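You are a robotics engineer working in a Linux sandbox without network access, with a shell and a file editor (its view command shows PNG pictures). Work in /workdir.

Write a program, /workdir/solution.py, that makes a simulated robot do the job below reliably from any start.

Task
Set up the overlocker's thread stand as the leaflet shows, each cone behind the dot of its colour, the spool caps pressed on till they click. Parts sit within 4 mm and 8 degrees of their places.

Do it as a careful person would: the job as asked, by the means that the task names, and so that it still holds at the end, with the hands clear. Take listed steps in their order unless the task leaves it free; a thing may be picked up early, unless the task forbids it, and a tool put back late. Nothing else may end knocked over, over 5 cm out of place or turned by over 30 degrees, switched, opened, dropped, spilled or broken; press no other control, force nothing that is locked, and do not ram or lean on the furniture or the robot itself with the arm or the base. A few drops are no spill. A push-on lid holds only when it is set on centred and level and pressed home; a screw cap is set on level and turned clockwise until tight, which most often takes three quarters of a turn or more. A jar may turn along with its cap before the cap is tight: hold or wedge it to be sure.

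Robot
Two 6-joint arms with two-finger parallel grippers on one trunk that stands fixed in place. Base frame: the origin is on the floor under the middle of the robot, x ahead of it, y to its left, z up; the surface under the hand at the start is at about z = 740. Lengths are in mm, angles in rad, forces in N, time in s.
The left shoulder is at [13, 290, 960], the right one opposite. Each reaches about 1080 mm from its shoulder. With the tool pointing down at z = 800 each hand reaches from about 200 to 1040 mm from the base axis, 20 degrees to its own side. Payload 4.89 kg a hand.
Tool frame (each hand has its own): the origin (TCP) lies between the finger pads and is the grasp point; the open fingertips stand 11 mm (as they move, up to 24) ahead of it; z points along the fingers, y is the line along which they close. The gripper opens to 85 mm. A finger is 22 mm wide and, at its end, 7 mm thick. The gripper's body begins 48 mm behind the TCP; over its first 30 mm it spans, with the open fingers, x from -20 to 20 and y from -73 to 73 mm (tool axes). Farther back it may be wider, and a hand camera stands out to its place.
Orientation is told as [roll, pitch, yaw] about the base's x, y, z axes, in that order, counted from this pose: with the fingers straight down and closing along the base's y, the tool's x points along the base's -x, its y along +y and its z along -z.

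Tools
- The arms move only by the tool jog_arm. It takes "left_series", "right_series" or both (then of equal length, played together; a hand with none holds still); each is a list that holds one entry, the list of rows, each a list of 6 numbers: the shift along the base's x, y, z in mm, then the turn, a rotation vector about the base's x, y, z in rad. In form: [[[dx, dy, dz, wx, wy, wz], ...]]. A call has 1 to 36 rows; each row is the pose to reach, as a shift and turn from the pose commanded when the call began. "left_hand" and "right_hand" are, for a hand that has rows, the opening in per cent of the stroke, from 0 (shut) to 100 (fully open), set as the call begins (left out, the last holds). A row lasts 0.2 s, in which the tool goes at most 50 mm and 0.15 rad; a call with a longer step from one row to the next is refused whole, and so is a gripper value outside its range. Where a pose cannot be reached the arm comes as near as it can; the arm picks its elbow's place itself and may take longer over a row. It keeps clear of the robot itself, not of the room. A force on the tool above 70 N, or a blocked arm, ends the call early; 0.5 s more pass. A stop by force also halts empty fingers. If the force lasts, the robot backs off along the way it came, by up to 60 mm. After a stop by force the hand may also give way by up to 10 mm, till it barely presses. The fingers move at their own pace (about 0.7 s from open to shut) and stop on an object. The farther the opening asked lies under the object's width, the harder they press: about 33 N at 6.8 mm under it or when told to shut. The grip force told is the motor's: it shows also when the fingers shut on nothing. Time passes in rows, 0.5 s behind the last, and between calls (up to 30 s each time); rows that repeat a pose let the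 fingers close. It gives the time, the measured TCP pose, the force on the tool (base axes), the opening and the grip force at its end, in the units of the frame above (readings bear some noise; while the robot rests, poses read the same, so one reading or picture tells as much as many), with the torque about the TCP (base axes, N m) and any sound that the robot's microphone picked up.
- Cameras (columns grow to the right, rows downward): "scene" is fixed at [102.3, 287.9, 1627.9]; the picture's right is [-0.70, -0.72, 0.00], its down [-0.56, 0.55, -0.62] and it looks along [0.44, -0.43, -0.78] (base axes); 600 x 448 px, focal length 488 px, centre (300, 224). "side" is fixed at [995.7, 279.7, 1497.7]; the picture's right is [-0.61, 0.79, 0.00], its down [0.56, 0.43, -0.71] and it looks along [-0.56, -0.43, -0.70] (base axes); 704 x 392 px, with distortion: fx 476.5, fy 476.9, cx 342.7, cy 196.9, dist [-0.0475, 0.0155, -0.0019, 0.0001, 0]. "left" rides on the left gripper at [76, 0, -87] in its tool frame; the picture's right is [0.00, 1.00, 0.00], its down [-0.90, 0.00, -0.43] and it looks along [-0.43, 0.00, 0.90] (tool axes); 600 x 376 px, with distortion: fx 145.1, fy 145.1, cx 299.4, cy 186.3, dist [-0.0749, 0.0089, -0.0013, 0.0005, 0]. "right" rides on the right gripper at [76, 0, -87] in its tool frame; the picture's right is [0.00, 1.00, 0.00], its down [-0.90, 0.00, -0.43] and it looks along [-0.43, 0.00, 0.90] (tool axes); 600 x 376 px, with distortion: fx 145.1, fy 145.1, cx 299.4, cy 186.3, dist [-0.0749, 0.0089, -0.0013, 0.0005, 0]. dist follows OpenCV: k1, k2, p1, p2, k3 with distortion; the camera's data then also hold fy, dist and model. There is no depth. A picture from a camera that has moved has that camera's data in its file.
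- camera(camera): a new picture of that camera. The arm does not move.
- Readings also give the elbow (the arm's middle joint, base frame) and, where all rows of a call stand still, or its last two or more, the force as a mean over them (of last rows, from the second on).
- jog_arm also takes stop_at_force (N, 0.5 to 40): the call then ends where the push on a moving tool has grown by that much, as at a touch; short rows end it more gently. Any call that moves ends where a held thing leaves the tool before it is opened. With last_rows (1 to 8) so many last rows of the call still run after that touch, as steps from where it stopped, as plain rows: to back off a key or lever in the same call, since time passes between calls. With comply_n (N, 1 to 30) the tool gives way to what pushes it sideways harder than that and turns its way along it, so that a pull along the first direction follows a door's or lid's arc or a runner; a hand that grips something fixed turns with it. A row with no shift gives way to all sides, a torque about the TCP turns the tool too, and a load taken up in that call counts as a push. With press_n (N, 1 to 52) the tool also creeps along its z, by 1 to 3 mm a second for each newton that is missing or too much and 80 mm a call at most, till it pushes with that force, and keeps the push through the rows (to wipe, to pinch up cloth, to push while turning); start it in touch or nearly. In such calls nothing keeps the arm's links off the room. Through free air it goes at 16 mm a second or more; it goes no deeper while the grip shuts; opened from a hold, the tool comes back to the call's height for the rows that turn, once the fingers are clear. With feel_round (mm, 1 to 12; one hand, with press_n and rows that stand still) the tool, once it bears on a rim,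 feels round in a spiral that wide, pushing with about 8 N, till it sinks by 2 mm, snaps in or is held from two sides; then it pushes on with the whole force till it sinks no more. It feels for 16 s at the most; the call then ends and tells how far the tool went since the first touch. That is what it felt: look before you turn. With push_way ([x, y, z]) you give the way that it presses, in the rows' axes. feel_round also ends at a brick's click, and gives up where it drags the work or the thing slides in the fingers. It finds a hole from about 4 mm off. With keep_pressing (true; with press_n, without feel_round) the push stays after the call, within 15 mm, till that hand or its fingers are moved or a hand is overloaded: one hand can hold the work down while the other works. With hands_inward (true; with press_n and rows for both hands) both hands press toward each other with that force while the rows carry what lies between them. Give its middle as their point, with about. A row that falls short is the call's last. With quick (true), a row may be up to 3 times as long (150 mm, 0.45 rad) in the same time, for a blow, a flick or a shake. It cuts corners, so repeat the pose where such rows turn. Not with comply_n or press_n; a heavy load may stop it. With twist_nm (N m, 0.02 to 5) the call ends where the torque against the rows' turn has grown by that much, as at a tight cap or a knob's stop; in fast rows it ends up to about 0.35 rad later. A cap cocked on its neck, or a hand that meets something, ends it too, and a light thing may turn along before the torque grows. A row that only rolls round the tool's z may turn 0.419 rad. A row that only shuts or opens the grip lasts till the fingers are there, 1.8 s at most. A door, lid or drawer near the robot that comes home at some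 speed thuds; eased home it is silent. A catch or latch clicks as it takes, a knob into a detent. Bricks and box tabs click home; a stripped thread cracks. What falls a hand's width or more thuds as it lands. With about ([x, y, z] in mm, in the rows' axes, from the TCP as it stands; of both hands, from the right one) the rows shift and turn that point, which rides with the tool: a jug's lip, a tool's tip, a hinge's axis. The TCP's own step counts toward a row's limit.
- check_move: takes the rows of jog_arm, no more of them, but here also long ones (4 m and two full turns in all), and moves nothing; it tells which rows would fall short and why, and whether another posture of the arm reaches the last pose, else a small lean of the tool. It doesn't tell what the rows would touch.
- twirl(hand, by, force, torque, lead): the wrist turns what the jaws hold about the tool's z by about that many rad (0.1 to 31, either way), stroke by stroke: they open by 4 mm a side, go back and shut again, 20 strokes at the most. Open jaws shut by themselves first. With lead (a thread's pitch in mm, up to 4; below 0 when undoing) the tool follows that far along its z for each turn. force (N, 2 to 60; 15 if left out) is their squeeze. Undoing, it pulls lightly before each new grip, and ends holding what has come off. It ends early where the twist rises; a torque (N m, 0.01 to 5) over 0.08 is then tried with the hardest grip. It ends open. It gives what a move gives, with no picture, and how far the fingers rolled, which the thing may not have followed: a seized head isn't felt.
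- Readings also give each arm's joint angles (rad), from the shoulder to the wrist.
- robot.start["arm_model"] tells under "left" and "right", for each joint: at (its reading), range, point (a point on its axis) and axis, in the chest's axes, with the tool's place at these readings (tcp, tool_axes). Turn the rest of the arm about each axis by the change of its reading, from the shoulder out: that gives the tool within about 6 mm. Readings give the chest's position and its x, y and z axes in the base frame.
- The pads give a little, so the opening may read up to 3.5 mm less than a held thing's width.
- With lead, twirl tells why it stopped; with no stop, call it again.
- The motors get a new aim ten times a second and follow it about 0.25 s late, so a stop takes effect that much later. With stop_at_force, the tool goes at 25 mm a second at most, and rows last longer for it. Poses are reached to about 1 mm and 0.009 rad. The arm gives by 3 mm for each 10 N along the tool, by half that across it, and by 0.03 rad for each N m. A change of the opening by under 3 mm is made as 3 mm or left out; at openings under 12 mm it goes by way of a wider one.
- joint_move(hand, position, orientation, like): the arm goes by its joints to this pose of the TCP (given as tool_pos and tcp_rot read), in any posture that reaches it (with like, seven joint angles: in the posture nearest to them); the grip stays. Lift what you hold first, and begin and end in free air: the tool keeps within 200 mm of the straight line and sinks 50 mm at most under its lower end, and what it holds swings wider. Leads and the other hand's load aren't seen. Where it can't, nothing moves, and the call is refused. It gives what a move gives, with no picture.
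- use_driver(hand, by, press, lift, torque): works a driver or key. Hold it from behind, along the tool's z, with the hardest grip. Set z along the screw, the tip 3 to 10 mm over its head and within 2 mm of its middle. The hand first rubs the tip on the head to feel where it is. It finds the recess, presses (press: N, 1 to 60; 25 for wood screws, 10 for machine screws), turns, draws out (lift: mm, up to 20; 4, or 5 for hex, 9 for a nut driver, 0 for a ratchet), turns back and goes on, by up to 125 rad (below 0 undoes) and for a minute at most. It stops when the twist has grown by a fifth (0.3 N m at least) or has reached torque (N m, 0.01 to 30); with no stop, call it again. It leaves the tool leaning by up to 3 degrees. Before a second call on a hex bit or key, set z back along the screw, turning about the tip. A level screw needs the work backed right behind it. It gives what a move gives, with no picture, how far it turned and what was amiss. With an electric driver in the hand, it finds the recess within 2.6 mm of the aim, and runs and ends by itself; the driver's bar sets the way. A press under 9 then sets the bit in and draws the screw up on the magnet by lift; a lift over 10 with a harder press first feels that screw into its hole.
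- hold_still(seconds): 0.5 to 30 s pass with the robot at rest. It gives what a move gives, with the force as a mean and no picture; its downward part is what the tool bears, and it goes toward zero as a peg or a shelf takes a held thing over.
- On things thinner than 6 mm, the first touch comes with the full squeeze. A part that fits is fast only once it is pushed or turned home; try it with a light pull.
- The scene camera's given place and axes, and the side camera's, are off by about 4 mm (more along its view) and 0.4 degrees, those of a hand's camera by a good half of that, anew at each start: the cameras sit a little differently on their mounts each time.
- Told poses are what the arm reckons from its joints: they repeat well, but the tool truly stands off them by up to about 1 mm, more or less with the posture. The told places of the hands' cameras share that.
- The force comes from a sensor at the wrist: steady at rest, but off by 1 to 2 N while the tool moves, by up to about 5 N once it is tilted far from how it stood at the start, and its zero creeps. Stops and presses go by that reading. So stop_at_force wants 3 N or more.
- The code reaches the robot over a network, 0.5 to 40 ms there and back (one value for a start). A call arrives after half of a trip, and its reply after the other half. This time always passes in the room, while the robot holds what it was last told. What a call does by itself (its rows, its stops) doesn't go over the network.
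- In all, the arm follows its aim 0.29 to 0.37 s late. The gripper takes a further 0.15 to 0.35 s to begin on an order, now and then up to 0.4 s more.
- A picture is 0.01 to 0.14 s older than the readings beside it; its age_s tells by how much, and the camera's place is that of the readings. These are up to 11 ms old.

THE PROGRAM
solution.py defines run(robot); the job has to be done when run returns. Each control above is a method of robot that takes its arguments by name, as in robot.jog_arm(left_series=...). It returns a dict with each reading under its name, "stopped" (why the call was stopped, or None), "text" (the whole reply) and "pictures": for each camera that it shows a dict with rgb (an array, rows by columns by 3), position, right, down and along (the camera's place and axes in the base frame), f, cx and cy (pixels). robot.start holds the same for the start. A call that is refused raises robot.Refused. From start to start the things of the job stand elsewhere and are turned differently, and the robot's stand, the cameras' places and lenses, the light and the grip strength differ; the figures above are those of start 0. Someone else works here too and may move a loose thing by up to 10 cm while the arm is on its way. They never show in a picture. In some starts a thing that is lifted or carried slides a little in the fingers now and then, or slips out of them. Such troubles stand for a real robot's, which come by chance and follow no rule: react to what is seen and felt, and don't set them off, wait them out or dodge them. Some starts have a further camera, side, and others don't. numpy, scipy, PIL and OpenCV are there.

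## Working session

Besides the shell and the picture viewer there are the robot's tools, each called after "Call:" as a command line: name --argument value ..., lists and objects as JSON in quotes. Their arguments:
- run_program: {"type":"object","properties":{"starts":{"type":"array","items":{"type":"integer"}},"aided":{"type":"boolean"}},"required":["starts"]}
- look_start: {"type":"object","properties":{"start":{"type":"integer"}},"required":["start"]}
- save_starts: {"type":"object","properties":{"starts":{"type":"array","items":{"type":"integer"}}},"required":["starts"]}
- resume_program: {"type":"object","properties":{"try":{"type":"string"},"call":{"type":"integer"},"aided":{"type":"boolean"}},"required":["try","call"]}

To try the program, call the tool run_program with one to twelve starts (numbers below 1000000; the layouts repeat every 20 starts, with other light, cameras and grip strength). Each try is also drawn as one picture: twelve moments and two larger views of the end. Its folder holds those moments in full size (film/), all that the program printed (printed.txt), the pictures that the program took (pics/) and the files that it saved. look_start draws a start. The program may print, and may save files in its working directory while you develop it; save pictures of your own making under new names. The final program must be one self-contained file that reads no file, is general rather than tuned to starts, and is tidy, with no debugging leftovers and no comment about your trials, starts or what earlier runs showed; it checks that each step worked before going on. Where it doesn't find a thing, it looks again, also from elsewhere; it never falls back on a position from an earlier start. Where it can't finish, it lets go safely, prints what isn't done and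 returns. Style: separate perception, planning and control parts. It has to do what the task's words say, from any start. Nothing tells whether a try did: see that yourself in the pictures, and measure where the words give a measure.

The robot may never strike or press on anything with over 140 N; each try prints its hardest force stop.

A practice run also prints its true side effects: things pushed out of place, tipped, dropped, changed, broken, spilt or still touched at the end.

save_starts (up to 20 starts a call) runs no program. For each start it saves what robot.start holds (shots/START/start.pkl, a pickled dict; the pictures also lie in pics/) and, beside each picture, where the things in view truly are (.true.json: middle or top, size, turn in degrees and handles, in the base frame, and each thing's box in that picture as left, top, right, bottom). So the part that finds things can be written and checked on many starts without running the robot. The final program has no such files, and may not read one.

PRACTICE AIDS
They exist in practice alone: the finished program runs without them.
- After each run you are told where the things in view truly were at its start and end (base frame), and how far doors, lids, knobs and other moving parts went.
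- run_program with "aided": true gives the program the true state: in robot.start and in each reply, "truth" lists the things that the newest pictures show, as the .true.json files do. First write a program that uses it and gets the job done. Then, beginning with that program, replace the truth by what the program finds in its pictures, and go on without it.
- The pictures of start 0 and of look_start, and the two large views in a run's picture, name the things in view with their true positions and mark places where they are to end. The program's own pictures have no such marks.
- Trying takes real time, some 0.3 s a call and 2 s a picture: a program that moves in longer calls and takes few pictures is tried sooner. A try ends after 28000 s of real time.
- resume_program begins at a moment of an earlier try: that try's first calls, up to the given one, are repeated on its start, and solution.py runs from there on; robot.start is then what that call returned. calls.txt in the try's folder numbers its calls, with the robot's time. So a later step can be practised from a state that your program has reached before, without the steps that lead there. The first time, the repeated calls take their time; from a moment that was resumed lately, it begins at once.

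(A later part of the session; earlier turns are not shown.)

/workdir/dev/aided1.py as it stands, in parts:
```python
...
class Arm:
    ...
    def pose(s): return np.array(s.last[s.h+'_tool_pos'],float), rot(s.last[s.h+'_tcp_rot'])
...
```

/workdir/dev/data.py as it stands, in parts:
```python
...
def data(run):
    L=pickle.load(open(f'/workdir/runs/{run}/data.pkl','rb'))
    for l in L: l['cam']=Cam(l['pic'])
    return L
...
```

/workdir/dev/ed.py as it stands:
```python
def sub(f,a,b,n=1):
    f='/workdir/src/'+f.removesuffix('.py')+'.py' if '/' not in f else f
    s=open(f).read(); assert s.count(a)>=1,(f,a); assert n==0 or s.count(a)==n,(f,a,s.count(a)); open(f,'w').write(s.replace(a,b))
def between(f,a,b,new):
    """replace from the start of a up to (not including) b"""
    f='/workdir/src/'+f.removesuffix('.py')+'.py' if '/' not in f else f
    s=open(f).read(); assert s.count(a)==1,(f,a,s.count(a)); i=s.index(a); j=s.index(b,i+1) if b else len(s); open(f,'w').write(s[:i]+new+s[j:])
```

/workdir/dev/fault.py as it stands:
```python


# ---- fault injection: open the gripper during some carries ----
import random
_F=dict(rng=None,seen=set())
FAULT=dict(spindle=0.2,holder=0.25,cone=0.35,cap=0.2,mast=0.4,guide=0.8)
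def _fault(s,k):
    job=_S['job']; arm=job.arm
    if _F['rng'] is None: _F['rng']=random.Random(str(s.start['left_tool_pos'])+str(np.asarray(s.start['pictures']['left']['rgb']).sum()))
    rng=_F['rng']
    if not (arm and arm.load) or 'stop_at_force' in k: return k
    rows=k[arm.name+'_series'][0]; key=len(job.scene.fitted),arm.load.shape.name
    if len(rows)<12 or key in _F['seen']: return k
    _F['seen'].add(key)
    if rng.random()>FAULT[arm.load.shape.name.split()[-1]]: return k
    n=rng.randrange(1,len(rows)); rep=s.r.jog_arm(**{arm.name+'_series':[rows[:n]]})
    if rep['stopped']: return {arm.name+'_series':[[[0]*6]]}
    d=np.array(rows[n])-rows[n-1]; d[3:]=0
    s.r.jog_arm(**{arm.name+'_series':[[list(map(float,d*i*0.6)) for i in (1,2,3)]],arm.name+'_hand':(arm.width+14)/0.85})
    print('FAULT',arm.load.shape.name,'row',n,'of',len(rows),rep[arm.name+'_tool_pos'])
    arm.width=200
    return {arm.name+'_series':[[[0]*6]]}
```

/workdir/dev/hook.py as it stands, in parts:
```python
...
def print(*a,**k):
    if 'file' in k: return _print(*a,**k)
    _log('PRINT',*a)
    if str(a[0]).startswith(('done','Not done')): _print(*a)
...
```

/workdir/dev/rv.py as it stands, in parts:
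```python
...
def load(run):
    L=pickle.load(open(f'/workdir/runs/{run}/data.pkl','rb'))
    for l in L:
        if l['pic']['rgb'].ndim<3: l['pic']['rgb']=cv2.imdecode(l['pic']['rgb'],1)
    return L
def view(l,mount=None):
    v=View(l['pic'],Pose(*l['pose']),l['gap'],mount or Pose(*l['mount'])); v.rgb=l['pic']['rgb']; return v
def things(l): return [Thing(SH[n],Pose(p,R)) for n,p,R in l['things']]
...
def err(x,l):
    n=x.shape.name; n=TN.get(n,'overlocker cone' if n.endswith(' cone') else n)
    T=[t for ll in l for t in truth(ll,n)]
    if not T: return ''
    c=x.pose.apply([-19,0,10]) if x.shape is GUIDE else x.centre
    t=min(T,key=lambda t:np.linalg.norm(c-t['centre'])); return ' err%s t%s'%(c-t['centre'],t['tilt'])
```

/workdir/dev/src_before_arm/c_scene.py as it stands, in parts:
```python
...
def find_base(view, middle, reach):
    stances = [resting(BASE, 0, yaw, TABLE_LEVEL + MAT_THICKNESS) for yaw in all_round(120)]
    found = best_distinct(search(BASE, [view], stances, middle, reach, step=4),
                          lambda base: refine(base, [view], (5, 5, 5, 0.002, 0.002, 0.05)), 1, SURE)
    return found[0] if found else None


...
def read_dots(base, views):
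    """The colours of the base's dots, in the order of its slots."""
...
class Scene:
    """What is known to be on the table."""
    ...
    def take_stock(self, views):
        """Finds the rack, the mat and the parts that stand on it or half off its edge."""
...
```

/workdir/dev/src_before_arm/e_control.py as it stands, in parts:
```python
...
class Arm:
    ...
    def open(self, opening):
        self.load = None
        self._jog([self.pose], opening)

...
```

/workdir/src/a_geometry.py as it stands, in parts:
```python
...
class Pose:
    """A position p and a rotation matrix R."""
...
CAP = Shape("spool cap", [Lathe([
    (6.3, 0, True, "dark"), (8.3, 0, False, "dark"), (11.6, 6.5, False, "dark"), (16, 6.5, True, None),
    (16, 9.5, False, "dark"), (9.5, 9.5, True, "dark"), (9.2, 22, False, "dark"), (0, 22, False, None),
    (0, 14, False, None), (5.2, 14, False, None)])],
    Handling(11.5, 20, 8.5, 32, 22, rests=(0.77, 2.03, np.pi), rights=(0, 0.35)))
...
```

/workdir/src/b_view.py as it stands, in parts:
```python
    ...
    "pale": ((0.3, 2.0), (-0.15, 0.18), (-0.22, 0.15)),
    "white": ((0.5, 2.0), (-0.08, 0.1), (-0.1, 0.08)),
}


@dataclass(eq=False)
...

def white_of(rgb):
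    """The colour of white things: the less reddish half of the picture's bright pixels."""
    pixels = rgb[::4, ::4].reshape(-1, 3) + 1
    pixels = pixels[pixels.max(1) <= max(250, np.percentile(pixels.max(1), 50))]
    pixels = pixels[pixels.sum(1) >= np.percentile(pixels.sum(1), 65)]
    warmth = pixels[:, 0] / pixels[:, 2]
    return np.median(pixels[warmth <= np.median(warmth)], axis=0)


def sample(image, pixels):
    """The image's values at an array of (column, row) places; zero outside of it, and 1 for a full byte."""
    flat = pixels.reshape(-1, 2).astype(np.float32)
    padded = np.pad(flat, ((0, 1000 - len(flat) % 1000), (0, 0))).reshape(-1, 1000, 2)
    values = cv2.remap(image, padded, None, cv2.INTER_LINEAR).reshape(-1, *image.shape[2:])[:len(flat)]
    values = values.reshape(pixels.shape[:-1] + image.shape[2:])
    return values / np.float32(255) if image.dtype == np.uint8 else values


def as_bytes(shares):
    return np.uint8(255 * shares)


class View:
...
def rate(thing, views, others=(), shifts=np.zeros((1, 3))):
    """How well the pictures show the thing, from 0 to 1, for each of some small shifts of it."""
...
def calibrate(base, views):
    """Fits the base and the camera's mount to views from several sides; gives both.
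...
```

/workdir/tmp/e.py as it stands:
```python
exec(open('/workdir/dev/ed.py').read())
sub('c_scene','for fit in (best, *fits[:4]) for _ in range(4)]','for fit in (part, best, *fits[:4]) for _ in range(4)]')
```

```bash
cd /workdir && python - <<'E'
import glob,json,collections
C=collections.Counter(); F=[]
for f in glob.glob('shots/*/pics/000_[lr]*t.json'):
    p=json.load(open(f)); F.append(p['f']); C[(round(p['cx'],-1),round(p['cy'],-1))]+=1
print(C,min(F),max(F))
exec(open('dev/ed.py').read())
between('b_view','def white_of(rgb):','def sample(image, pixels):','''def white_of(rgb):
    """The colour of white things: the less reddish half of the picture's bright pixels."""
    pixels = rgb[::4, ::4].reshape(-1, 3) + 1
    sound = pixels[pixels.max(1) <= 250]
    if len(sound) < 0.8 * len(pixels):
        return burnt_white_of(rgb, sound)
    bright = sound[sound.sum(1) >= np.percentile(sound.sum(1), 65)]
    warmth = bright[:, 0] / bright[:, 2]
    return np.median(bright[warmth <= np.median(warmth)], axis=0)


def burnt_white_of(rgb, sound):
    """The same for an overexposed picture: by the hand's black palm, and by sound pixels of its tint."""
    rows, columns, _ = rgb.shape
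    palm = rgb[-rows // 6:, 9 * columns // 20:11 * columns // 20].reshape(-1, 3)
    white = (np.median(palm, axis=0) + 1) * WHITE_TO_PALM
    greys = sound[(np.ptp(np.log(sound / white), axis=1) < 0.14) & (sound.max(1) > 150)]
    tint = np.median(greys / greys[:, 1:2], axis=0) if len(greys) > 30 else white / white[1]
    return np.float32(tint * max(white[1], 250 / tint.max()))


''')
sub('b_view','''    "white": ((0.5, 2.0), (-0.08, 0.1), (-0.1, 0.08)),
}
''','''    "white": ((0.5, 2.0), (-0.08, 0.1), (-0.1, 0.08)),
}
WHITE_TO_PALM = np.array([6.6, 7.0, 7.55])  # how much brighter white things look than the hand
''')
E
cat > tmp/gaintest.py <<'E'
exec(open('/workdir/dev/rv.py').read())
def gained(l,target):
    rgb=l['pic']['rgb']
    if not target: return l
    return {**l,'pic':{**l['pic'],'rgb':np.uint8(np.minimum(255,np.round(rgb*(target/W[l['h']]))))}}
def E(x,ls):
    e=err(x,ls); return np.array([float(a) for a in e.split('[')[1].split(']')[0].split()]) if e else np.full(3,99.)
for run in sys.argv[2:]:
    L=pickle.load(open(f'runs/{run}/data.pkl','rb'))[:22]
    for l in L: l['pic']['rgb']=cv2.imdecode(l['pic']['rgb'],1)
    k=[i for i,l in enumerate(L) if l['things']][0]
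    W={h:np.median([white_of(l['pic']['rgb'].astype(np.float32))[1] for l in L if l['h']==h]) for h in ('left','right')}
    for target in eval(sys.argv[1]):
        V=[view(gained(l,target),Pose()) for l in L[:k+14]]
        x,y=((520,0),(740,0))[k//2-1]
        found=[find_base(v,(x+40,y),(320,400)) for v in V[k-2:k]]
        base=things(L[k])[0]; out=f'{run} {target} first {[b and round(b.score,2) for b in found]}'
        for j,(a,b) in enumerate(((k+6,k),(k+10,k+3))):
            if a+4>len(V): break
            vs=V[a:a+4]; fit,mount=calibrate(base,vs); base=fit
            out+=' | cal %s e%s m%s %s'%(np.int32([100*rate(fit,[v])[0] for v in vs]),E(fit,L[a:a+4]),mount.p,''.join(c[0] for c in read_dots(fit,vs)))
            for v in V[b:b+3]: v.camera=v.told*mount
        sc=Scene(base); sc.take_stock(V[k:k+6]); c={}
        for t in sc.loose: c.setdefault(t.shape.name.split()[-1],[]).append(int(100*t.score)*(-1 if t.shape is not CAP and np.abs(E(t,L[:k+14])).max()>5 else 1))
        print(out,'\n     ',sc.rack and round(sc.rack.score,2),'mat %.2f'%sc.mat.score,sc.mat.pose.p,c,flush=True)
E
(python tmp/gaintest.py "(0,300,430)" 034_start510 034_start512 034_start515 > tmp/g1.txt 2>&1 & (python tmp/gaintest.py "(0,)" 050_start619; python tmp/gaintest.py "(0,300,430)" 034_start517 034_start519 031_start503) > tmp/g2.txt 2>&1; wait); cat tmp/g1.txt tmp/g2.txt | sed 's/  */ /g; s/\[ /[/g'
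```

```text
Counter({(300.0, 190.0): 160}) 145.1 145.1
034_start510 0 first [0.78, 0.81] | cal [92 85 90 93] e[0.4 0. 0.7] m[-1.3 0.6 -1.4] brgy | cal [91 85 90 93] e[-0.8 1. -0.3] m[0.7 0.9 2.2] brgy 
 0.62 mat 0.77 [394.9 10.3 739.9] {'mast': [61], 'spindle': [42, 46, 45, 48], 'cone': [68, 71, 67, 78], 'guide': [63], 'holder': [69, 65, 58, 55], 'cap': [52, 51, 51, 50]}
034_start510 300 first [0.6, 0.7] | cal [83 80 81 91] e[0.4 0.1 1.2] m[-1. 0.8 -1. ] brgy | cal [88 83 87 92] e[-0.8 0.9 0.4] m[0.6 1.1 2.5] brgy 
 0.62 mat 0.67 [394.8 10.2 740.4] {'mast': [57], 'spindle': [39, 43, 43, 45], 'cone': [67, 71, 67, 77], 'guide': [62], 'holder': [69, 58, 58, -51], 'cap': [49, 48, 45, 45]}
034_start510 430 first [None, None] | cal [53 69 66 76] e[0.3 0.1 1.6] m[-0.4 0.4 -0.5] brgy | cal [37 59 49 71] e[-1.1 1. 2.5] m[-0.1 0.9 1.7] brgy 
 0.61 mat 0.28 [395.5 11.1 742.5] {'mast': [41], 'spindle': [26, 33, 34, 38], 'cone': [63, 67, 62, 66], 'guide': [40], 'holder': [61, 50, 45]}
034_start512 0 first [0.8, 0.88] | cal [92 88 91 92] e[-0.1 0.2 0. ] m[1.5 1.5 1.4] brgy | cal [92 89 91 92] e[0.1 0.5 0.4] m[2.3 2.4 -3.3] brgy 
 0.62 mat 0.82 [445.5 -89.4 740.3] {'mast': [58], 'spindle': [41, 48, 47, 52], 'cone': [70, 73, 69, 80], 'guide': [61], 'holder': [71, 70, 70, 63], 'cap': [64, 63, 62, 61]}
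034_start512 300 first [0.72, 0.79] | cal [85 81 84 86] e[0. 0.2 0.2] m[1.5 1.5 1.5] brgy | cal [85 80 86 91] e[0.1 0.5 0.6] m[2.3 2.5 -3.1] brgy 
 0.63 mat 0.78 [445.4 -89.4 740.4] {'mast': [58], 'spindle': [37, 48, 47, 51], 'cone': [70, 71, 69, 77], 'guide': [63], 'holder': [73, 73, 73, 62], 'cap': [64, 63, 62, 61]}
034_start512 430 first [0.58, 0.54] | cal [63 79 78 81] e[0.1 0.2 0.4] m[1.4 1.2 2.3] brgy | cal [65 70 77 84] e[0.2 0.6 1.1] m[2.4 1.8 -2.8] brgy 
 0.59 mat 0.47 [445.5 -89.4 740.8] {'mast': [40], 'spindle': [26, 40, 39, 46], 'cone': [66, 60, 66, 63], 'guide': [53], 'holder': [75, 75, 70, 48], 'cap': [61, 61, 60, 58]}
034_start515 0 first [0.85, 0.81] | cal [92 90 91 93] e[1.1 -0.3 0.8] m[-2.6 1.3 4.7] brgy | cal [92 90 91 93] e[-0.1 0.8 -0.6] m[0.5 -1. 2.2] brgy 
 0.57 mat 0.76 [496.2 61.1 739.5] {'mast': [56], 'spindle': [43, 46, 48, 48], 'cone': [67, 74, 73, 80], 'guide': [64], 'holder': [64, 64, 58, 55], 'cap': [61, 53, 52, 52]}
034_start515 300 first [0.75, 0.72] | cal [85 85 84 92] e[1.1 -0.3 1.1] m[-2.6 1.5 4.9] brgy | cal [91 88 90 93] e[-0.1 0.7 -0.5] m[0.5 -0.9 2.4] brgy 
 0.56 mat 0.74 [496.3 60.8 739.6] {'mast': [53], 'spindle': [43, 45, 48, 46], 'cone': [67, 73, 73, 79], 'guide': [63], 'holder': [63, 62, 57, 55], 'cap': [61, 52, 51, 51]}
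034_start515 430 first [None, 0.57] | cal [78 79 75 84] e[1.1 -0.3 1.9] m[-2.2 1.4 5.1] brgy | cal [76 76 79 84] e[-0. 0.8 -0. ] m[0.6 -1. 2.5] brgy 
 0.56 mat 0.56 [495.7 60. 739.9] {'mast': [42], 'spindle': [39, 44, 46, 45], 'cone': [66, 70, 71, 73], 'guide': [58], 'holder': [61, 61, -57, 52], 'cap': [61, 52, 51, 49]}
050_start619 0 first [0.72, None] | cal [22 56 51 62] e[-0.8 -0.1 1.8] m[1.4 -0.9 -1.9] brgy 
 0.47 mat 0.42 [740.6 -37.1 741.8] {'mast': [36], 'spindle': [33, 39, 40, 39], 'cone': [53, 61, 55, 55], 'holder': [48], 'cap': [57, 55, 52, 49]}
034_start517 0 first [0.65, 0.79] | cal [92 89 91 93] e[-0.5 -0.4 -0. ] m[-1.2 1.3 4.4] brgy | cal [91 88 89 92] e[0.2 0.7 0.1] m[1.4 0.3 -0.4] brgy 
 0.61 mat 0.81 [644.4 -39.7 740. ] {'mast': [59], 'spindle': [48, 49, 49, 52], 'cone': [69, 71, 67, 78], 'guide': [60], 'holder': [70, 68, 67, 64], 'cap': [68, 68, 67, 63]}
034_start517 300 first [None, 0.64] | cal [85 90 84 93] e[-0.5 -0.5 0.4] m[-1.1 1.5 4.7] brgy | cal [88 77 86 92] e[0.2 0.7 0.7] m[1.4 0.4 -0.1] brgy 
 0.62 mat 0.76 [643.7 -39.8 740.4] {'mast': [58], 'spindle': [48, 49, 50, 51], 'cone': [69, 72, 67, 78], 'guide': [59], 'holder': [68, 68, 66, 64], 'cap': [69, 69, 68, 63]}
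034_start517 430 first [None, None] | cal [69 68 76 83] e[-0.6 -0.6 1.3] m[-0.9 0.8 4.7] brgy | cal [55 60 58 77] e[-0. 0.6 1.8] m[1.1 -0.2 0. ] brgy 
 0.61 mat 0.42 [642.3 -38.8 741.7] {'mast': [40], 'spindle': [37, 44, 43, 44], 'cone': [66, 68, 63, 70], 'guide': [48], 'holder': [70, 68, 67, 65], 'cap': [69, 68, 67, 60]}
034_start519 0 first [0.69, 0.77] | cal [90 86 88 91] e[-0.5 0.6 -0.7] m[1.1 -1.6 -1.5] brgy | cal [90 87 89 92] e[1.5 -0.8 0.4] m[0.3 2.3 -0.7] brgy 
 0.58 mat 0.81 [745.5 -40.1 740.1] {'mast': [55], 'spindle': [45, 48, 47, 50], 'cone': [64, 70, 66, 75], 'guide': [61], 'holder': [71, 63, 61, 57], 'cap': [58, 56, 50, 49]}
034_start519 300 first [0.6, 0.71] | cal [79 82 82 92] e[-0.4 0.6 -0.6] m[1. -1.7 -1.2] brgy | cal [89 81 87 92] e[1.5 -0.8 1. ] m[0.3 2.8 -0.7] brgy 
 0.62 mat 0.75 [745.7 -38.6 740.8] {'mast': [54], 'spindle': [43, 48, 46, 50], 'cone': [67, 70, 66, 77], 'guide': [62], 'holder': [72, 63, 62, 58], 'cap': [63, 62, 59, 58]}
034_start519 430 first [None, None] | cal [37 65 65 76] e[0.1 0.6 0.5] m[0.6 -1.7 -0.2] brgy | cal [58 57 59 65] e[1.6 -0.6 2.1] m[-0.1 1.8 0. ] brgy 
 0.63 mat 0.28 [741.7 -42.6 742.1] {'mast': [42], 'spindle': [31, 40, 35, 37], 'cone': [60, 67, 63, 67], 'guide': [49], 'holder': [71, 62, 54, 44], 'cap': [58, 56, 54, 48]}
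031_start503 0 first [0.79, 0.86] | cal [92 90 90 92] e[0.3 -0.2 0.3] m[1.6 0.2 -1.9] brgy | cal [92 91 91 93] e[0.2 -1. 0.6] m[0.3 2.8 0.7] brgy 
 0.63 mat 0.83 [444.8 -40.6 740.4] {'mast': [56], 'spindle': [48, 47, 51, 50], 'cone': [66, 77, 71, 83], 'guide': [65], 'holder': [73, 70, 70, 62], 'cap': [66, 64, 63, 63]}
031_start503 300 first [0.77, 0.77] | cal [85 81 83 93] e[0.3 -0.2 0.5] m[1.7 0.4 -1.6] brgy | cal [91 86 88 93] e[0.2 -1. 1. ] m[0.4 3. 0.9] brgy 
 0.63 mat 0.81 [444.5 -40.8 740.6] {'mast': [56], 'spindle': [49, 49, 54, 54], 'cone': [65, 78, 71, 80], 'guide': [65], 'holder': [73, 71, 70, 64], 'cap': [68, 66, 65, 65]}
031_start503 430 first [0.5, 0.62] | cal [78 71 77 84] e[0.4 -0.3 1.1] m[1.7 0.2 -1.5] brgy | cal [68 65 59 79] e[-0.2 -1. 2.2] m[-0.3 2.1 0.6] brgy 
 0.64 mat 0.46 [445.9 -43.6 742.2] {'mast': [40], 'spindle': [44, 48, 51, 50], 'cone': [62, 70, 69, 67], 'guide': [52], 'holder': [73, 69, 68, 60], 'cap': [67, 64, 64, 64]}
```

```bash
cd /workdir; ls; wc -l src/*.py; cat build.sh
```

```text
build.sh
dev
pics
runs
shots
solution.py
src
start0
summ.py
tmp
   389 src/a_geometry.py
   430 src/b_view.py
   336 src/c_scene.py
   427 src/d_plan.py
   149 src/e_control.py
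   602 src/f_job.py
  2333 total
#!/bin/bash
# build.sh [dev|fault|scen]  -> solution.py
cd /workdir; cat src/[a-f]_*.py > solution.py
[ -n "$1" ] && cat dev/hook.py >> solution.py
[ "$1" = fault ] && cat dev/fault.py >> solution.py
[ "$1" = scen ] && cat dev/scen.py >> solution.py
python -c "import ast;ast.parse(open('solution.py').read())" && wc -l solution.py
```

```bash
cd /workdir; cat src/b_view.py
```

```text
# ======================================================================================
# Perception
# ======================================================================================

# A tint is (log(red / green), log(blue / green)) once the picture's white is 1.
# Colours: the direction of the tint, how far it may differ, and the least length of the tint.
HUES = {"blue": (1.8, 0.7, 0.11), "red": (0.0, 0.31, 0.17), "green": (-2.25, 0.65, 0.1),
        "yellow": (-1.22, 0.34, 0.17)}
# Other materials: the ranges of the brightness and of the tint.
MATERIALS = {
    "brown": ((0.15, 0.8), (0.11, 0.27), (-0.22, -0.04)),
    "dark": ((0.0, 0.49), (-0.1, 0.1), (-0.1, 0.1)),
    "grey": ((0.2, 0.85), (-0.14, 0.05), (-0.01, 0.14)),
    "metal": ((0.2, 2.0), (-0.1, 0.11), (-0.1, 0.1)),
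    "pale": ((0.3, 2.0), (-0.15, 0.18), (-0.22, 0.15)),
    "white": ((0.5, 2.0), (-0.08, 0.1), (-0.1, 0.08)),
}
WHITE_TO_PALM = np.array([6.6, 7.0, 7.55])  # how much brighter white things look than the hand


@dataclass(eq=False)
class Thing:
    shape: Shape
    pose: Pose
    score: float = 0.0
    tries: tuple = ()       # for each try to pick it up, the tool's pose then, if any
    examined: bool = False  # seen from several sides, and not touched since

    @property
    def centre(self):
        return self.pose.apply(self.shape.middle)

    @property
    def top(self):
        return self.pose.apply(self.shape.height * Z)

    @property
    def tilt(self):
        return angle_between(self.pose.axis, Z)

    @property
    def plausible(self):
        return self.score > (0.26 if self.shape in FAINT else 0.35)

    def skin(self):
        return self.pose.apply(self.shape.skin)

    def bulk(self):
        """Points on the thing and in its hollow."""
        return self.pose.apply(self.shape.bulk)

    def laid(self, angle, level):
        """The thing put on that level at that angle from upright; an upright rod keeps its top's place."""
        axis = self.pose.axis
        if angle:
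            heading = np.cross(self.pose.R[:, 1], Z) if self.shape is GUIDE else axis
            pose = resting(self.shape, angle, np.arctan2(heading[1], heading[0]), level)
            return Thing(self.shape, pose.shifted(self.centre * [1, 1, 0]))
        x, y, _ = self.top if self.shape in RODS else self.centre
        return Thing(self.shape, Pose([x, y, level], turn_between(axis, Z) @ self.pose.R))

    def distance(self, other):
        return float(np.linalg.norm(self.centre - other.centre))

    def gap_to(self, other):
        """How near the two come, seen from above."""
        return float(cKDTree(self.skin()[:, :2]).query(other.skin()[::5, :2])[0].min())

    def overlaps(self, other):
        """Whether a good part of one lies within the other, which two real things cannot do."""
        if self.distance(other) > self.shape.radius + other.shape.radius:
            return False
        share = 0.25 if self.shape is other.shape else 0.5
        return any(a.shape.encloses(a.pose.local(b.pose.apply(b.shape.skin[::7]))).mean() > share
                   for a, b in ((self, other), (other, self)))


def white_of(rgb):
    """The colour of white things: the less reddish half of the picture's bright pixels."""
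    pixels = rgb[::4, ::4].reshape(-1, 3) + 1
    sound = pixels[pixels.max(1) <= 250]
    if len(sound) < 0.8 * len(pixels):
        return burnt_white_of(rgb, sound)
    bright = sound[sound.sum(1) >= np.percentile(sound.sum(1), 65)]
    warmth = bright[:, 0] / bright[:, 2]
    return np.median(bright[warmth <= np.median(warmth)], axis=0)


def burnt_white_of(rgb, sound):
    """The same for an overexposed picture: by the hand's black palm, and by sound pixels of its tint."""
    rows, columns, _ = rgb.shape
    palm = rgb[-rows // 6:, 9 * columns // 20:11 * columns // 20].reshape(-1, 3)
    white = (np.median(palm, axis=0) + 1) * WHITE_TO_PALM
    greys = sound[(np.ptp(np.log(sound / white), axis=1) < 0.14) & (sound.max(1) > 150)]
    tint = np.median(greys / greys[:, 1:2], axis=0) if len(greys) > 30 else white / white[1]
    return np.float32(tint * max(white[1], 250 / tint.max()))


def sample(image, pixels):
    """The image's values at an array of (column, row) places; zero outside of it, and 1 for a full byte."""
    flat = pixels.reshape(-1, 2).astype(np.float32)
    padded = np.pad(flat, ((0, 1000 - len(flat) % 1000), (0, 0))).reshape(-1, 1000, 2)
    values = cv2.remap(image, padded, None, cv2.INTER_LINEAR).reshape(-1, *image.shape[2:])[:len(flat)]
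    values = values.reshape(pixels.shape[:-1] + image.shape[2:])
    return values / np.float32(255) if image.dtype == np.uint8 else values


def as_bytes(shares):
    return np.uint8(255 * shares)


class View:
    """One picture of a hand camera, with the camera's pose and the hand that is in the way."""

    def __init__(self, picture, tool, gap, mount=Pose()):
        axes = np.array([picture["right"], picture["down"], picture["along"]], float).T
        self.told = Pose(picture["position"], Rotation.from_matrix(axes).as_matrix())
        self.camera = self.told * mount
        self.tool, self.hand = tool, hand_blocks(gap)
        self.focal = np.float32([picture["f"], picture.get("fy", picture["f"])])
        self.middle = np.float32([picture["cx"], picture["cy"]])
        self.distortion = [float(k) for k in picture.get("dist", np.zeros(5))]
        rgb = np.asarray(picture["rgb"], np.float32)
        balanced = rgb / white_of(rgb)
        image = np.where(rgb > 249, balanced.max(2, keepdims=True), balanced)   # burnt out is not tinted
        self._prepare_edges(image)
        self._prepare_materials(image)
        self._prepare_clear_area()

    def _prepare_edges(self, image):
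        """Maps the colour gradient, and its doubled direction faded out where it is weak."""
        smooth = cv2.GaussianBlur(image, (0, 0), 0.6)
        dx = cv2.Scharr(smooth, cv2.CV_32F, 1, 0) / 32
        dy = cv2.Scharr(smooth, cv2.CV_32F, 0, 1) / 32
        self.gradient = dx, dy
        self.level = smooth.mean(2) + 0.1
        xx, yy, xy = ((a * b).sum(2) / self.level ** 2 for a, b in ((dx, dx), (dy, dy), (dx, dy)))
        self.noise = 0.03 + float(np.median(np.sqrt(xx + yy)))
        self.direction = np.dstack([xx - yy, 2 * xy]) / (xx + yy + self.noise ** 2)[..., None]
        self.kept = np.full(self.level.shape, 255, np.uint8)    # where edges are not rubbed out

    def _prepare_materials(self, image):
        smooth = cv2.GaussianBlur(image, (0, 0), 0.8)
        logs = np.log(smooth + 0.03)
        self.tint = logs[..., ::2] - logs[..., 1:2]
        features = np.dstack([smooth.mean(2), self.tint])
        self.maps = {name: cv2.inRange(features, *np.transpose(ranges)) for name, ranges in MATERIALS.items()}
        hue, strength = np.arctan2(self.tint[..., 1], self.tint[..., 0]), np.linalg.norm(self.tint, axis=2)
        for colour, (usual, leeway, least) in HUES.items():
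            self.maps[colour] = as_bytes((np.abs(hue - usual) < leeway) & (strength > least))
        self.maps["coloured"] = np.max([self.maps[colour] for colour in COLOURS], axis=0)
        self.maps["steel"] = self.maps["metal"] | (self.maps["brown"] & 178)    # it may mirror the mat
        self.maps["edge"] = as_bytes(np.linalg.norm(self.direction, axis=2) ** 2)

    def _prepare_clear_area(self):
        self.clear = np.zeros(self.level.shape, np.uint8)
        self.clear[3:-3, 3:-3] = 255
        self.framed = self.clear.copy()
        for block in self.hand:
            pixels = self.project(self.tool.apply(np.r_[block.corners, block.creases[0]]))
            cv2.fillConvexPoly(self.clear, cv2.convexHull(pixels.round().astype(np.int32)), 0)
        self.clear = cv2.erode(self.clear, np.ones((5, 5), np.uint8))

    def without(self, things):
        """The same view with the edges of those things rubbed out."""
        view = copy.copy(self)
        view.kept = self.kept.copy()
        for thing in things:
            points, normals = self.outline(thing, [other for other in things if other is not thing])
            pixels, along = self.project(points), 3 * normals[:, ::-1] * [-1, 1]
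            strokes = np.stack([pixels - along, pixels + along], 1)
            cv2.polylines(view.kept, strokes.round().astype(np.int32), False, 0, 2)
        view.direction = self.direction * (view.kept[..., None] > 0)
        view.maps = {**self.maps, "edge": self.maps["edge"] & view.kept}
        return view

    def project(self, points):
        inside = self.camera.local(points).astype(np.float32)
        depth = np.maximum(inside[..., 2], 1)
        x, y = inside[..., 0] / depth, inside[..., 1] / depth
        k1, k2, p1, p2, k3 = self.distortion
        r2 = np.minimum(x * x + y * y, 9)
        radial = 1 + r2 * (k1 + r2 * (k2 + r2 * k3))
        return np.stack([x * radial + 2 * p1 * x * y + p2 * (r2 + 2 * x * x),
                         y * radial + 2 * p2 * x * y + p1 * (r2 + 2 * y * y)],
                        -1) * self.focal + self.middle

    def sees(self, points, things):
        """Which points are in the picture and hidden neither by the hand nor by the things."""
        pixels = self.project(points)
        seen = sample(self.framed, pixels) > 0.99
        rays = self.camera.p - points
        lengths = np.linalg.norm(rays, axis=1, keepdims=True)
        rays = rays / lengths
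        beside_hand = sample(self.clear, pixels) > 0.99
        beyond_hand = self.tool.local(points)[:, 2] > 30
        seen &= beside_hand | ~beyond_hand
        steps = np.r_[1:30:1.5, 30:210:3.0]
        trails = points[:, None] + np.minimum(steps, lengths - 30)[..., None] * rays[:, None]
        for thing in things:
            offsets = thing.centre - points
            along = np.maximum(np.einsum("ij,ij->i", offsets, rays), 0)
            test = seen & (np.einsum("ij,ij->i", offsets, offsets) - along ** 2 < thing.shape.radius ** 2)
            if test.any():
                seen[test] = ~thing.shape.contains(thing.pose.local(trails[test])).any(1)
        test = seen & ~beside_hand
        for block in self.hand if test.any() else ():
            seen[test] &= ~block.contains(self.tool.local(trails[test]), margin=1.0).any(1)
        return seen

    def outline(self, thing, others):
        """The thing's visible edge points, and the edges' normals there in the picture."""
        points, ways = thing.shape.edges(thing.pose.local(self.camera.p))
        points, ways = thing.pose.apply(points), ways @ thing.pose.R.T
        seen = self.sees(points, [thing, *others])
        points, ways = points[seen], ways[seen]
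        along = unit(self.project(points + ways) - self.project(points - ways))
        return points, along[:, ::-1] * [-1, 1]

    def faces(self, thing, others):
        """Points on the thing's visible faces, and their materials."""
        points, normals, materials = thing.shape.patches
        points, normals = thing.pose.apply(points), normals @ thing.pose.R.T
        seen = (unit(self.camera.p - points) * normals).sum(1) > 0.25
        seen[seen] = self.sees(points[seen], [thing, *others])
        return points[seen], materials[seen]

    def match(self, points, normals, reach):
        """How far along each normal the picture's edge lies, in pixels, and how distinct it is."""
        offsets = np.arange(-reach - 0.25, reach + 0.3, 0.25)
        pixels = self.project(points)[:, None] + offsets[:, None] * normals[:, None]
        across = sum(sample(d, pixels) * normals[:, None, i, None] for i, d in enumerate(self.gradient))
        strength = np.linalg.norm(across, axis=2)
        strength = cv2.GaussianBlur(strength, (5, 1), 1.5) / sample(self.level, pixels).mean(1)[:, None]
        before, here, after = strength[:, :-2], strength[:, 1:-1], strength[:, 2:]
        merit = (here >= before) * (here > after) * np.sqrt(here) * np.exp(-(offsets[1:-1] / reach) ** 2)
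        best = np.arange(len(points)), merit.argmax(1)
        bend = np.minimum(before[best] - 2 * here[best] + after[best], -1e-9)
        found = offsets[1:-1][best[1]] + 0.25 * np.clip((before - after)[best] / (2 * bend), -1, 1)
        return found, (merit[best] > 0) * here[best] ** 2 / (here[best] ** 2 + (2 * self.noise) ** 2)

    def slopes(self, points, normals):
        """How many pixels along its normal each point moves per mm along the base's axes."""
        moves = self.project(points[:, None] + np.eye(3)) - self.project(points[:, None] - np.eye(3))
        return (moves * normals[:, None]).sum(2) / 2


def rate(thing, views, others=(), shifts=np.zeros((1, 3))):
    """How well the pictures show the thing, from 0 to 1, for each of some small shifts of it."""
    edges, weight, colours = [], 1e-9, {}
    for view in views:
        points, normals = view.outline(thing, others)
        doubled = np.c_[normals[:, 0] ** 2 - normals[:, 1] ** 2, 2 * normals.prod(1)]
        pixels = view.project(shifts[:, None] + points)
        edges.append((sample(view.direction, pixels) * doubled).sum(2))
        weight += (0.4 + 0.6 * sample(view.kept, pixels)).sum(1)
        points, materials = view.faces(thing, others)
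        for name in set(materials):
            pixels = view.project(shifts[:, None] + points[materials == name])
            colours.setdefault(name, []).append(sample(view.maps[name], pixels))
    edges = np.hstack(edges)
    if edges.shape[1] < 15 or not colours:
        return np.zeros(len(shifts))
    shares = [(np.hstack(hits).sum(1) + 0.5) / (np.hstack(hits).shape[1] + 1) for hits in colours.values()]
    return edges.sum(1).clip(0) / weight * np.prod(shares, axis=0) ** (0.5 / len(shares))


def robust_step(slopes, misses, weights, state, spread, scale=2.0):
    """The least-squares change of the state that edge misses ask for; those beyond the scale count less.

    The state is the deviation from what was expected, the spread that expectation's sigma.
    """
    step = np.zeros(len(state))
    for _ in range(5):
        trust = weights / (1 + ((misses - slopes @ step) / scale) ** 2) ** 2
        stiffness = slopes.T @ (trust[:, None] * slopes) + np.diag(spread ** -2.0)
        step = np.linalg.solve(stiffness, slopes.T @ (trust * misses) - state / spread ** 2)
        scale = max(0.7, 0.6 * scale)
    return step


def nudged(pose, change, pivot, axes):
    """The pose shifted and turned about the pivot by six numbers that count along the axes."""
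    rotation = turn(axes @ change[3:])
    return Pose(pivot + rotation @ (pose.p - pivot) + axes @ change[:3], rotation @ pose.R)


def lever_slopes(slopes, points, pivot, axes):
    return np.c_[slopes @ axes, np.cross(points - pivot, slopes) @ axes]


def refine(thing, views, spread, others=(), axes=np.eye(3), pivot=None, reaches=(4, 3, 2, 1.5, 1.5)):
    """The thing with its edges laid on the pictures' edges.

    The spread tells how freely it may shift along the axes and turn about them.
    """
    pivot = thing.centre if pivot is None else pivot
    state, fitted = np.zeros(6), thing
    for reach in reaches:
        rows = []
        for view in views:
            points, normals = view.outline(fitted, others)
            if len(points):
                slopes = lever_slopes(view.slopes(points, normals), points, pivot + axes @ state[:3], axes)
                rows.append((slopes, *view.match(points, normals, reach)))
        if not rows:
            break
        state += robust_step(*stacked(rows), state, np.array(spread, float))
        fitted = Thing(thing.shape, nudged(thing.pose, state, pivot, axes))
    return Thing(thing.shape, fitted.pose, float(rate(fitted, views, others)[0]))


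def snapped_to(thing, views, spread, others):
    """Like refine, for a thing that may be a centimetre off."""
    shifts = 3.0 * np.array(list(itertools.product(range(-3, 4), repeat=3)))
    scores = rate(thing, views, others, shifts) - 0.002 * np.linalg.norm(shifts, axis=1)
    return refine(Thing(thing.shape, thing.pose.shifted(shifts[scores.argmax()])), views, spread, others,
                  reaches=(5, 3, 2))


def jolted(thing, chance):
    """The thing turned at random, so that its surface moves by some millimetres."""
    squares = (thing.shape.skin - thing.shape.middle).var(0)
    angles = chance.normal(size=3) * 5 / np.sqrt(squares.sum() - squares)
    return Thing(thing.shape, nudged(thing.pose, np.r_[0, 0, 0, angles], thing.centre, thing.pose.R))


def sighted(thing, view):
    """The thing as that view alone shows it, up to some 25 mm from where it is thought to be."""
    shifts = np.array(list(itertools.product(*[np.arange(-24, 25, 2)] * 2, (-8, 0, 8))))
    leading = shifts[np.argsort(-rate(thing, [view], (), shifts))[:5]]
    return max((refine(Thing(thing.shape, thing.pose.shifted(shift)), [view], (5, 5, 5, 0.005, 0.005, 0.05))
                for shift in leading), key=lambda fit: fit.score)


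def calibrate(base, views):
    """Fits the base and the camera's mount to views from several sides; gives both.

    The first rounds make the views agree on where each shows the base, the later ones go by its edges.
    """
    spread = np.array([10, 10, 10, 0.004, 0.004, 0.1, 2, 2, 2, 0.004, 0.004, 0.004])
    sightings = [view.camera.inverse() * sighted(base, view).pose for view in views]
    state, fitted, mount = np.zeros(12), base, Pose()
    for reach in (0, 0, 3, 2, 1.5, 1.5, 1.5):
        rows = []
        for view, sighting in zip(views, sightings):
            view.camera = view.told * mount
            points, normals = view.outline(fitted, ())
            slopes = view.slopes(points, normals)
            shown = view.project((view.camera * sighting * fitted.pose.inverse()).apply(points))
            rough = ((shown - view.project(points)) * normals).sum(1), np.ones(len(points))
            rows.append((np.c_[lever_slopes(slopes, points, fitted.centre, np.eye(3)),
                               -lever_slopes(slopes, points, view.camera.p, view.camera.R)],
                         *(view.match(points, normals, reach) if reach else rough)))
        state += robust_step(*stacked(rows), state, spread, 2 if reach else 30)
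        fitted = Thing(base.shape, nudged(base.pose, state[:6], base.centre, np.eye(3)))
        mount = Pose(state[6:9], turn(state[9:]))
    fitted.score = min(float(rate(fitted, [view])[0]) for view in views)
    return fitted, mount


def probes_of(shape, stance):
    """Points of the shape that show from above in that stance, by the map they should show on."""
    eye = stance.local(stance.apply(shape.middle) + [20, 30, 500])
    points, normals, materials = shape.patches
    upper = normals @ stance.R[2] > (-0.1 if shape in RODS and stance.axis[2] > 0.9 else 0.3)
    groups = {name: points[upper & (materials == name)] for name in set(materials[upper])}
    groups["edge"] = shape.edges(eye)[0]
    probes = {}
    for name, points in groups.items():
        trails = points[:, None] + np.arange(1, 40, 2.0)[:, None] * unit(eye - points)[:, None]
        points = points[~shape.contains(trails).any(1)]
        if len(points):
            probes[name] = stance.apply(points[::1 + len(points) // 30])
    return probes


def best_first(things):
    return sorted(things, key=lambda thing: -thing.score)


def likely_poses(shape, views, stances, middle, reach, step, count):
    """A quick sweep over a grid for the poses that colours and edges suggest, a few at each place."""
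    border = int(2 * shape.radius / step) + 2
    columns, rows = (np.broadcast_to(reach, 2) / step).astype(int)
    xs = middle[0] + step * np.arange(-columns - border, columns + border + 1)
    ys = middle[1] + step * np.arange(-rows - border, rows + border + 1)

    @functools.lru_cache(maxsize=None)
    def layer(name, height):
        points = np.stack(np.meshgrid(xs, ys, [height], indexing="ij"), -1)[:, :, 0]
        shown = sum(sample(np.dstack([view.maps[name] & view.clear, view.clear]), view.project(points))
                    for view in views)
        return (shown[..., 0] + 0.03) / (shown[..., 1] + 0.1)

    found = []
    for index, stance in enumerate(stances):
        promise = 1.0
        for name, points in probes_of(shape, stance).items():
            cells = np.round(points / step).astype(int) + [border, border, 0]
            promise = promise * sum(layer(name, k * step)[i:i + 2 * columns + 1, j:j + 2 * rows + 1]
                                    for i, j, k in cells) / len(cells)
        i, j = np.nonzero(promise >= cv2.dilate(promise, np.ones((7, 7))))
        peaks = np.c_[promise[i, j], np.full(len(i), index), xs[i + border], ys[j + border]]
        found.append(peaks[np.argsort(-peaks[:, 0])[:count]])
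    found = np.concatenate(found)
    poses, taken = [], collections.Counter()
    for _, index, x, y in found[np.argsort(-found[:, 0], kind="stable")]:
        pose = stances[int(index)].shifted([x, y, 0])
        place = (*pose.apply(shape.middle)[:2] // 40, round(2 * pose.axis[2]))
        taken[place] += 1
        if taken[place] <= 7:
            poses.append(pose)
            if len(poses) == count:
                break
    return poses


def search(shape, views, stances, middle, reach, others=(), step=3.0, count=100):
    """Rough matches of the shape in any of the stances within reach of the middle, best first."""
    shifts = np.array(list(itertools.product(*[step * np.arange(-2, 2.1, 2 / 3)] * 2, [0])))
    found = []
    for pose in likely_poses(shape, views, stances, middle, reach, step, count):
        thing = Thing(shape, pose)
        if not any(thing.overlaps(other) for other in others):
            scores = rate(thing, views, others, shifts)
            found.append(Thing(shape, pose.shifted(shifts[scores.argmax()]), scores.max()))
    return best_first(found)
```

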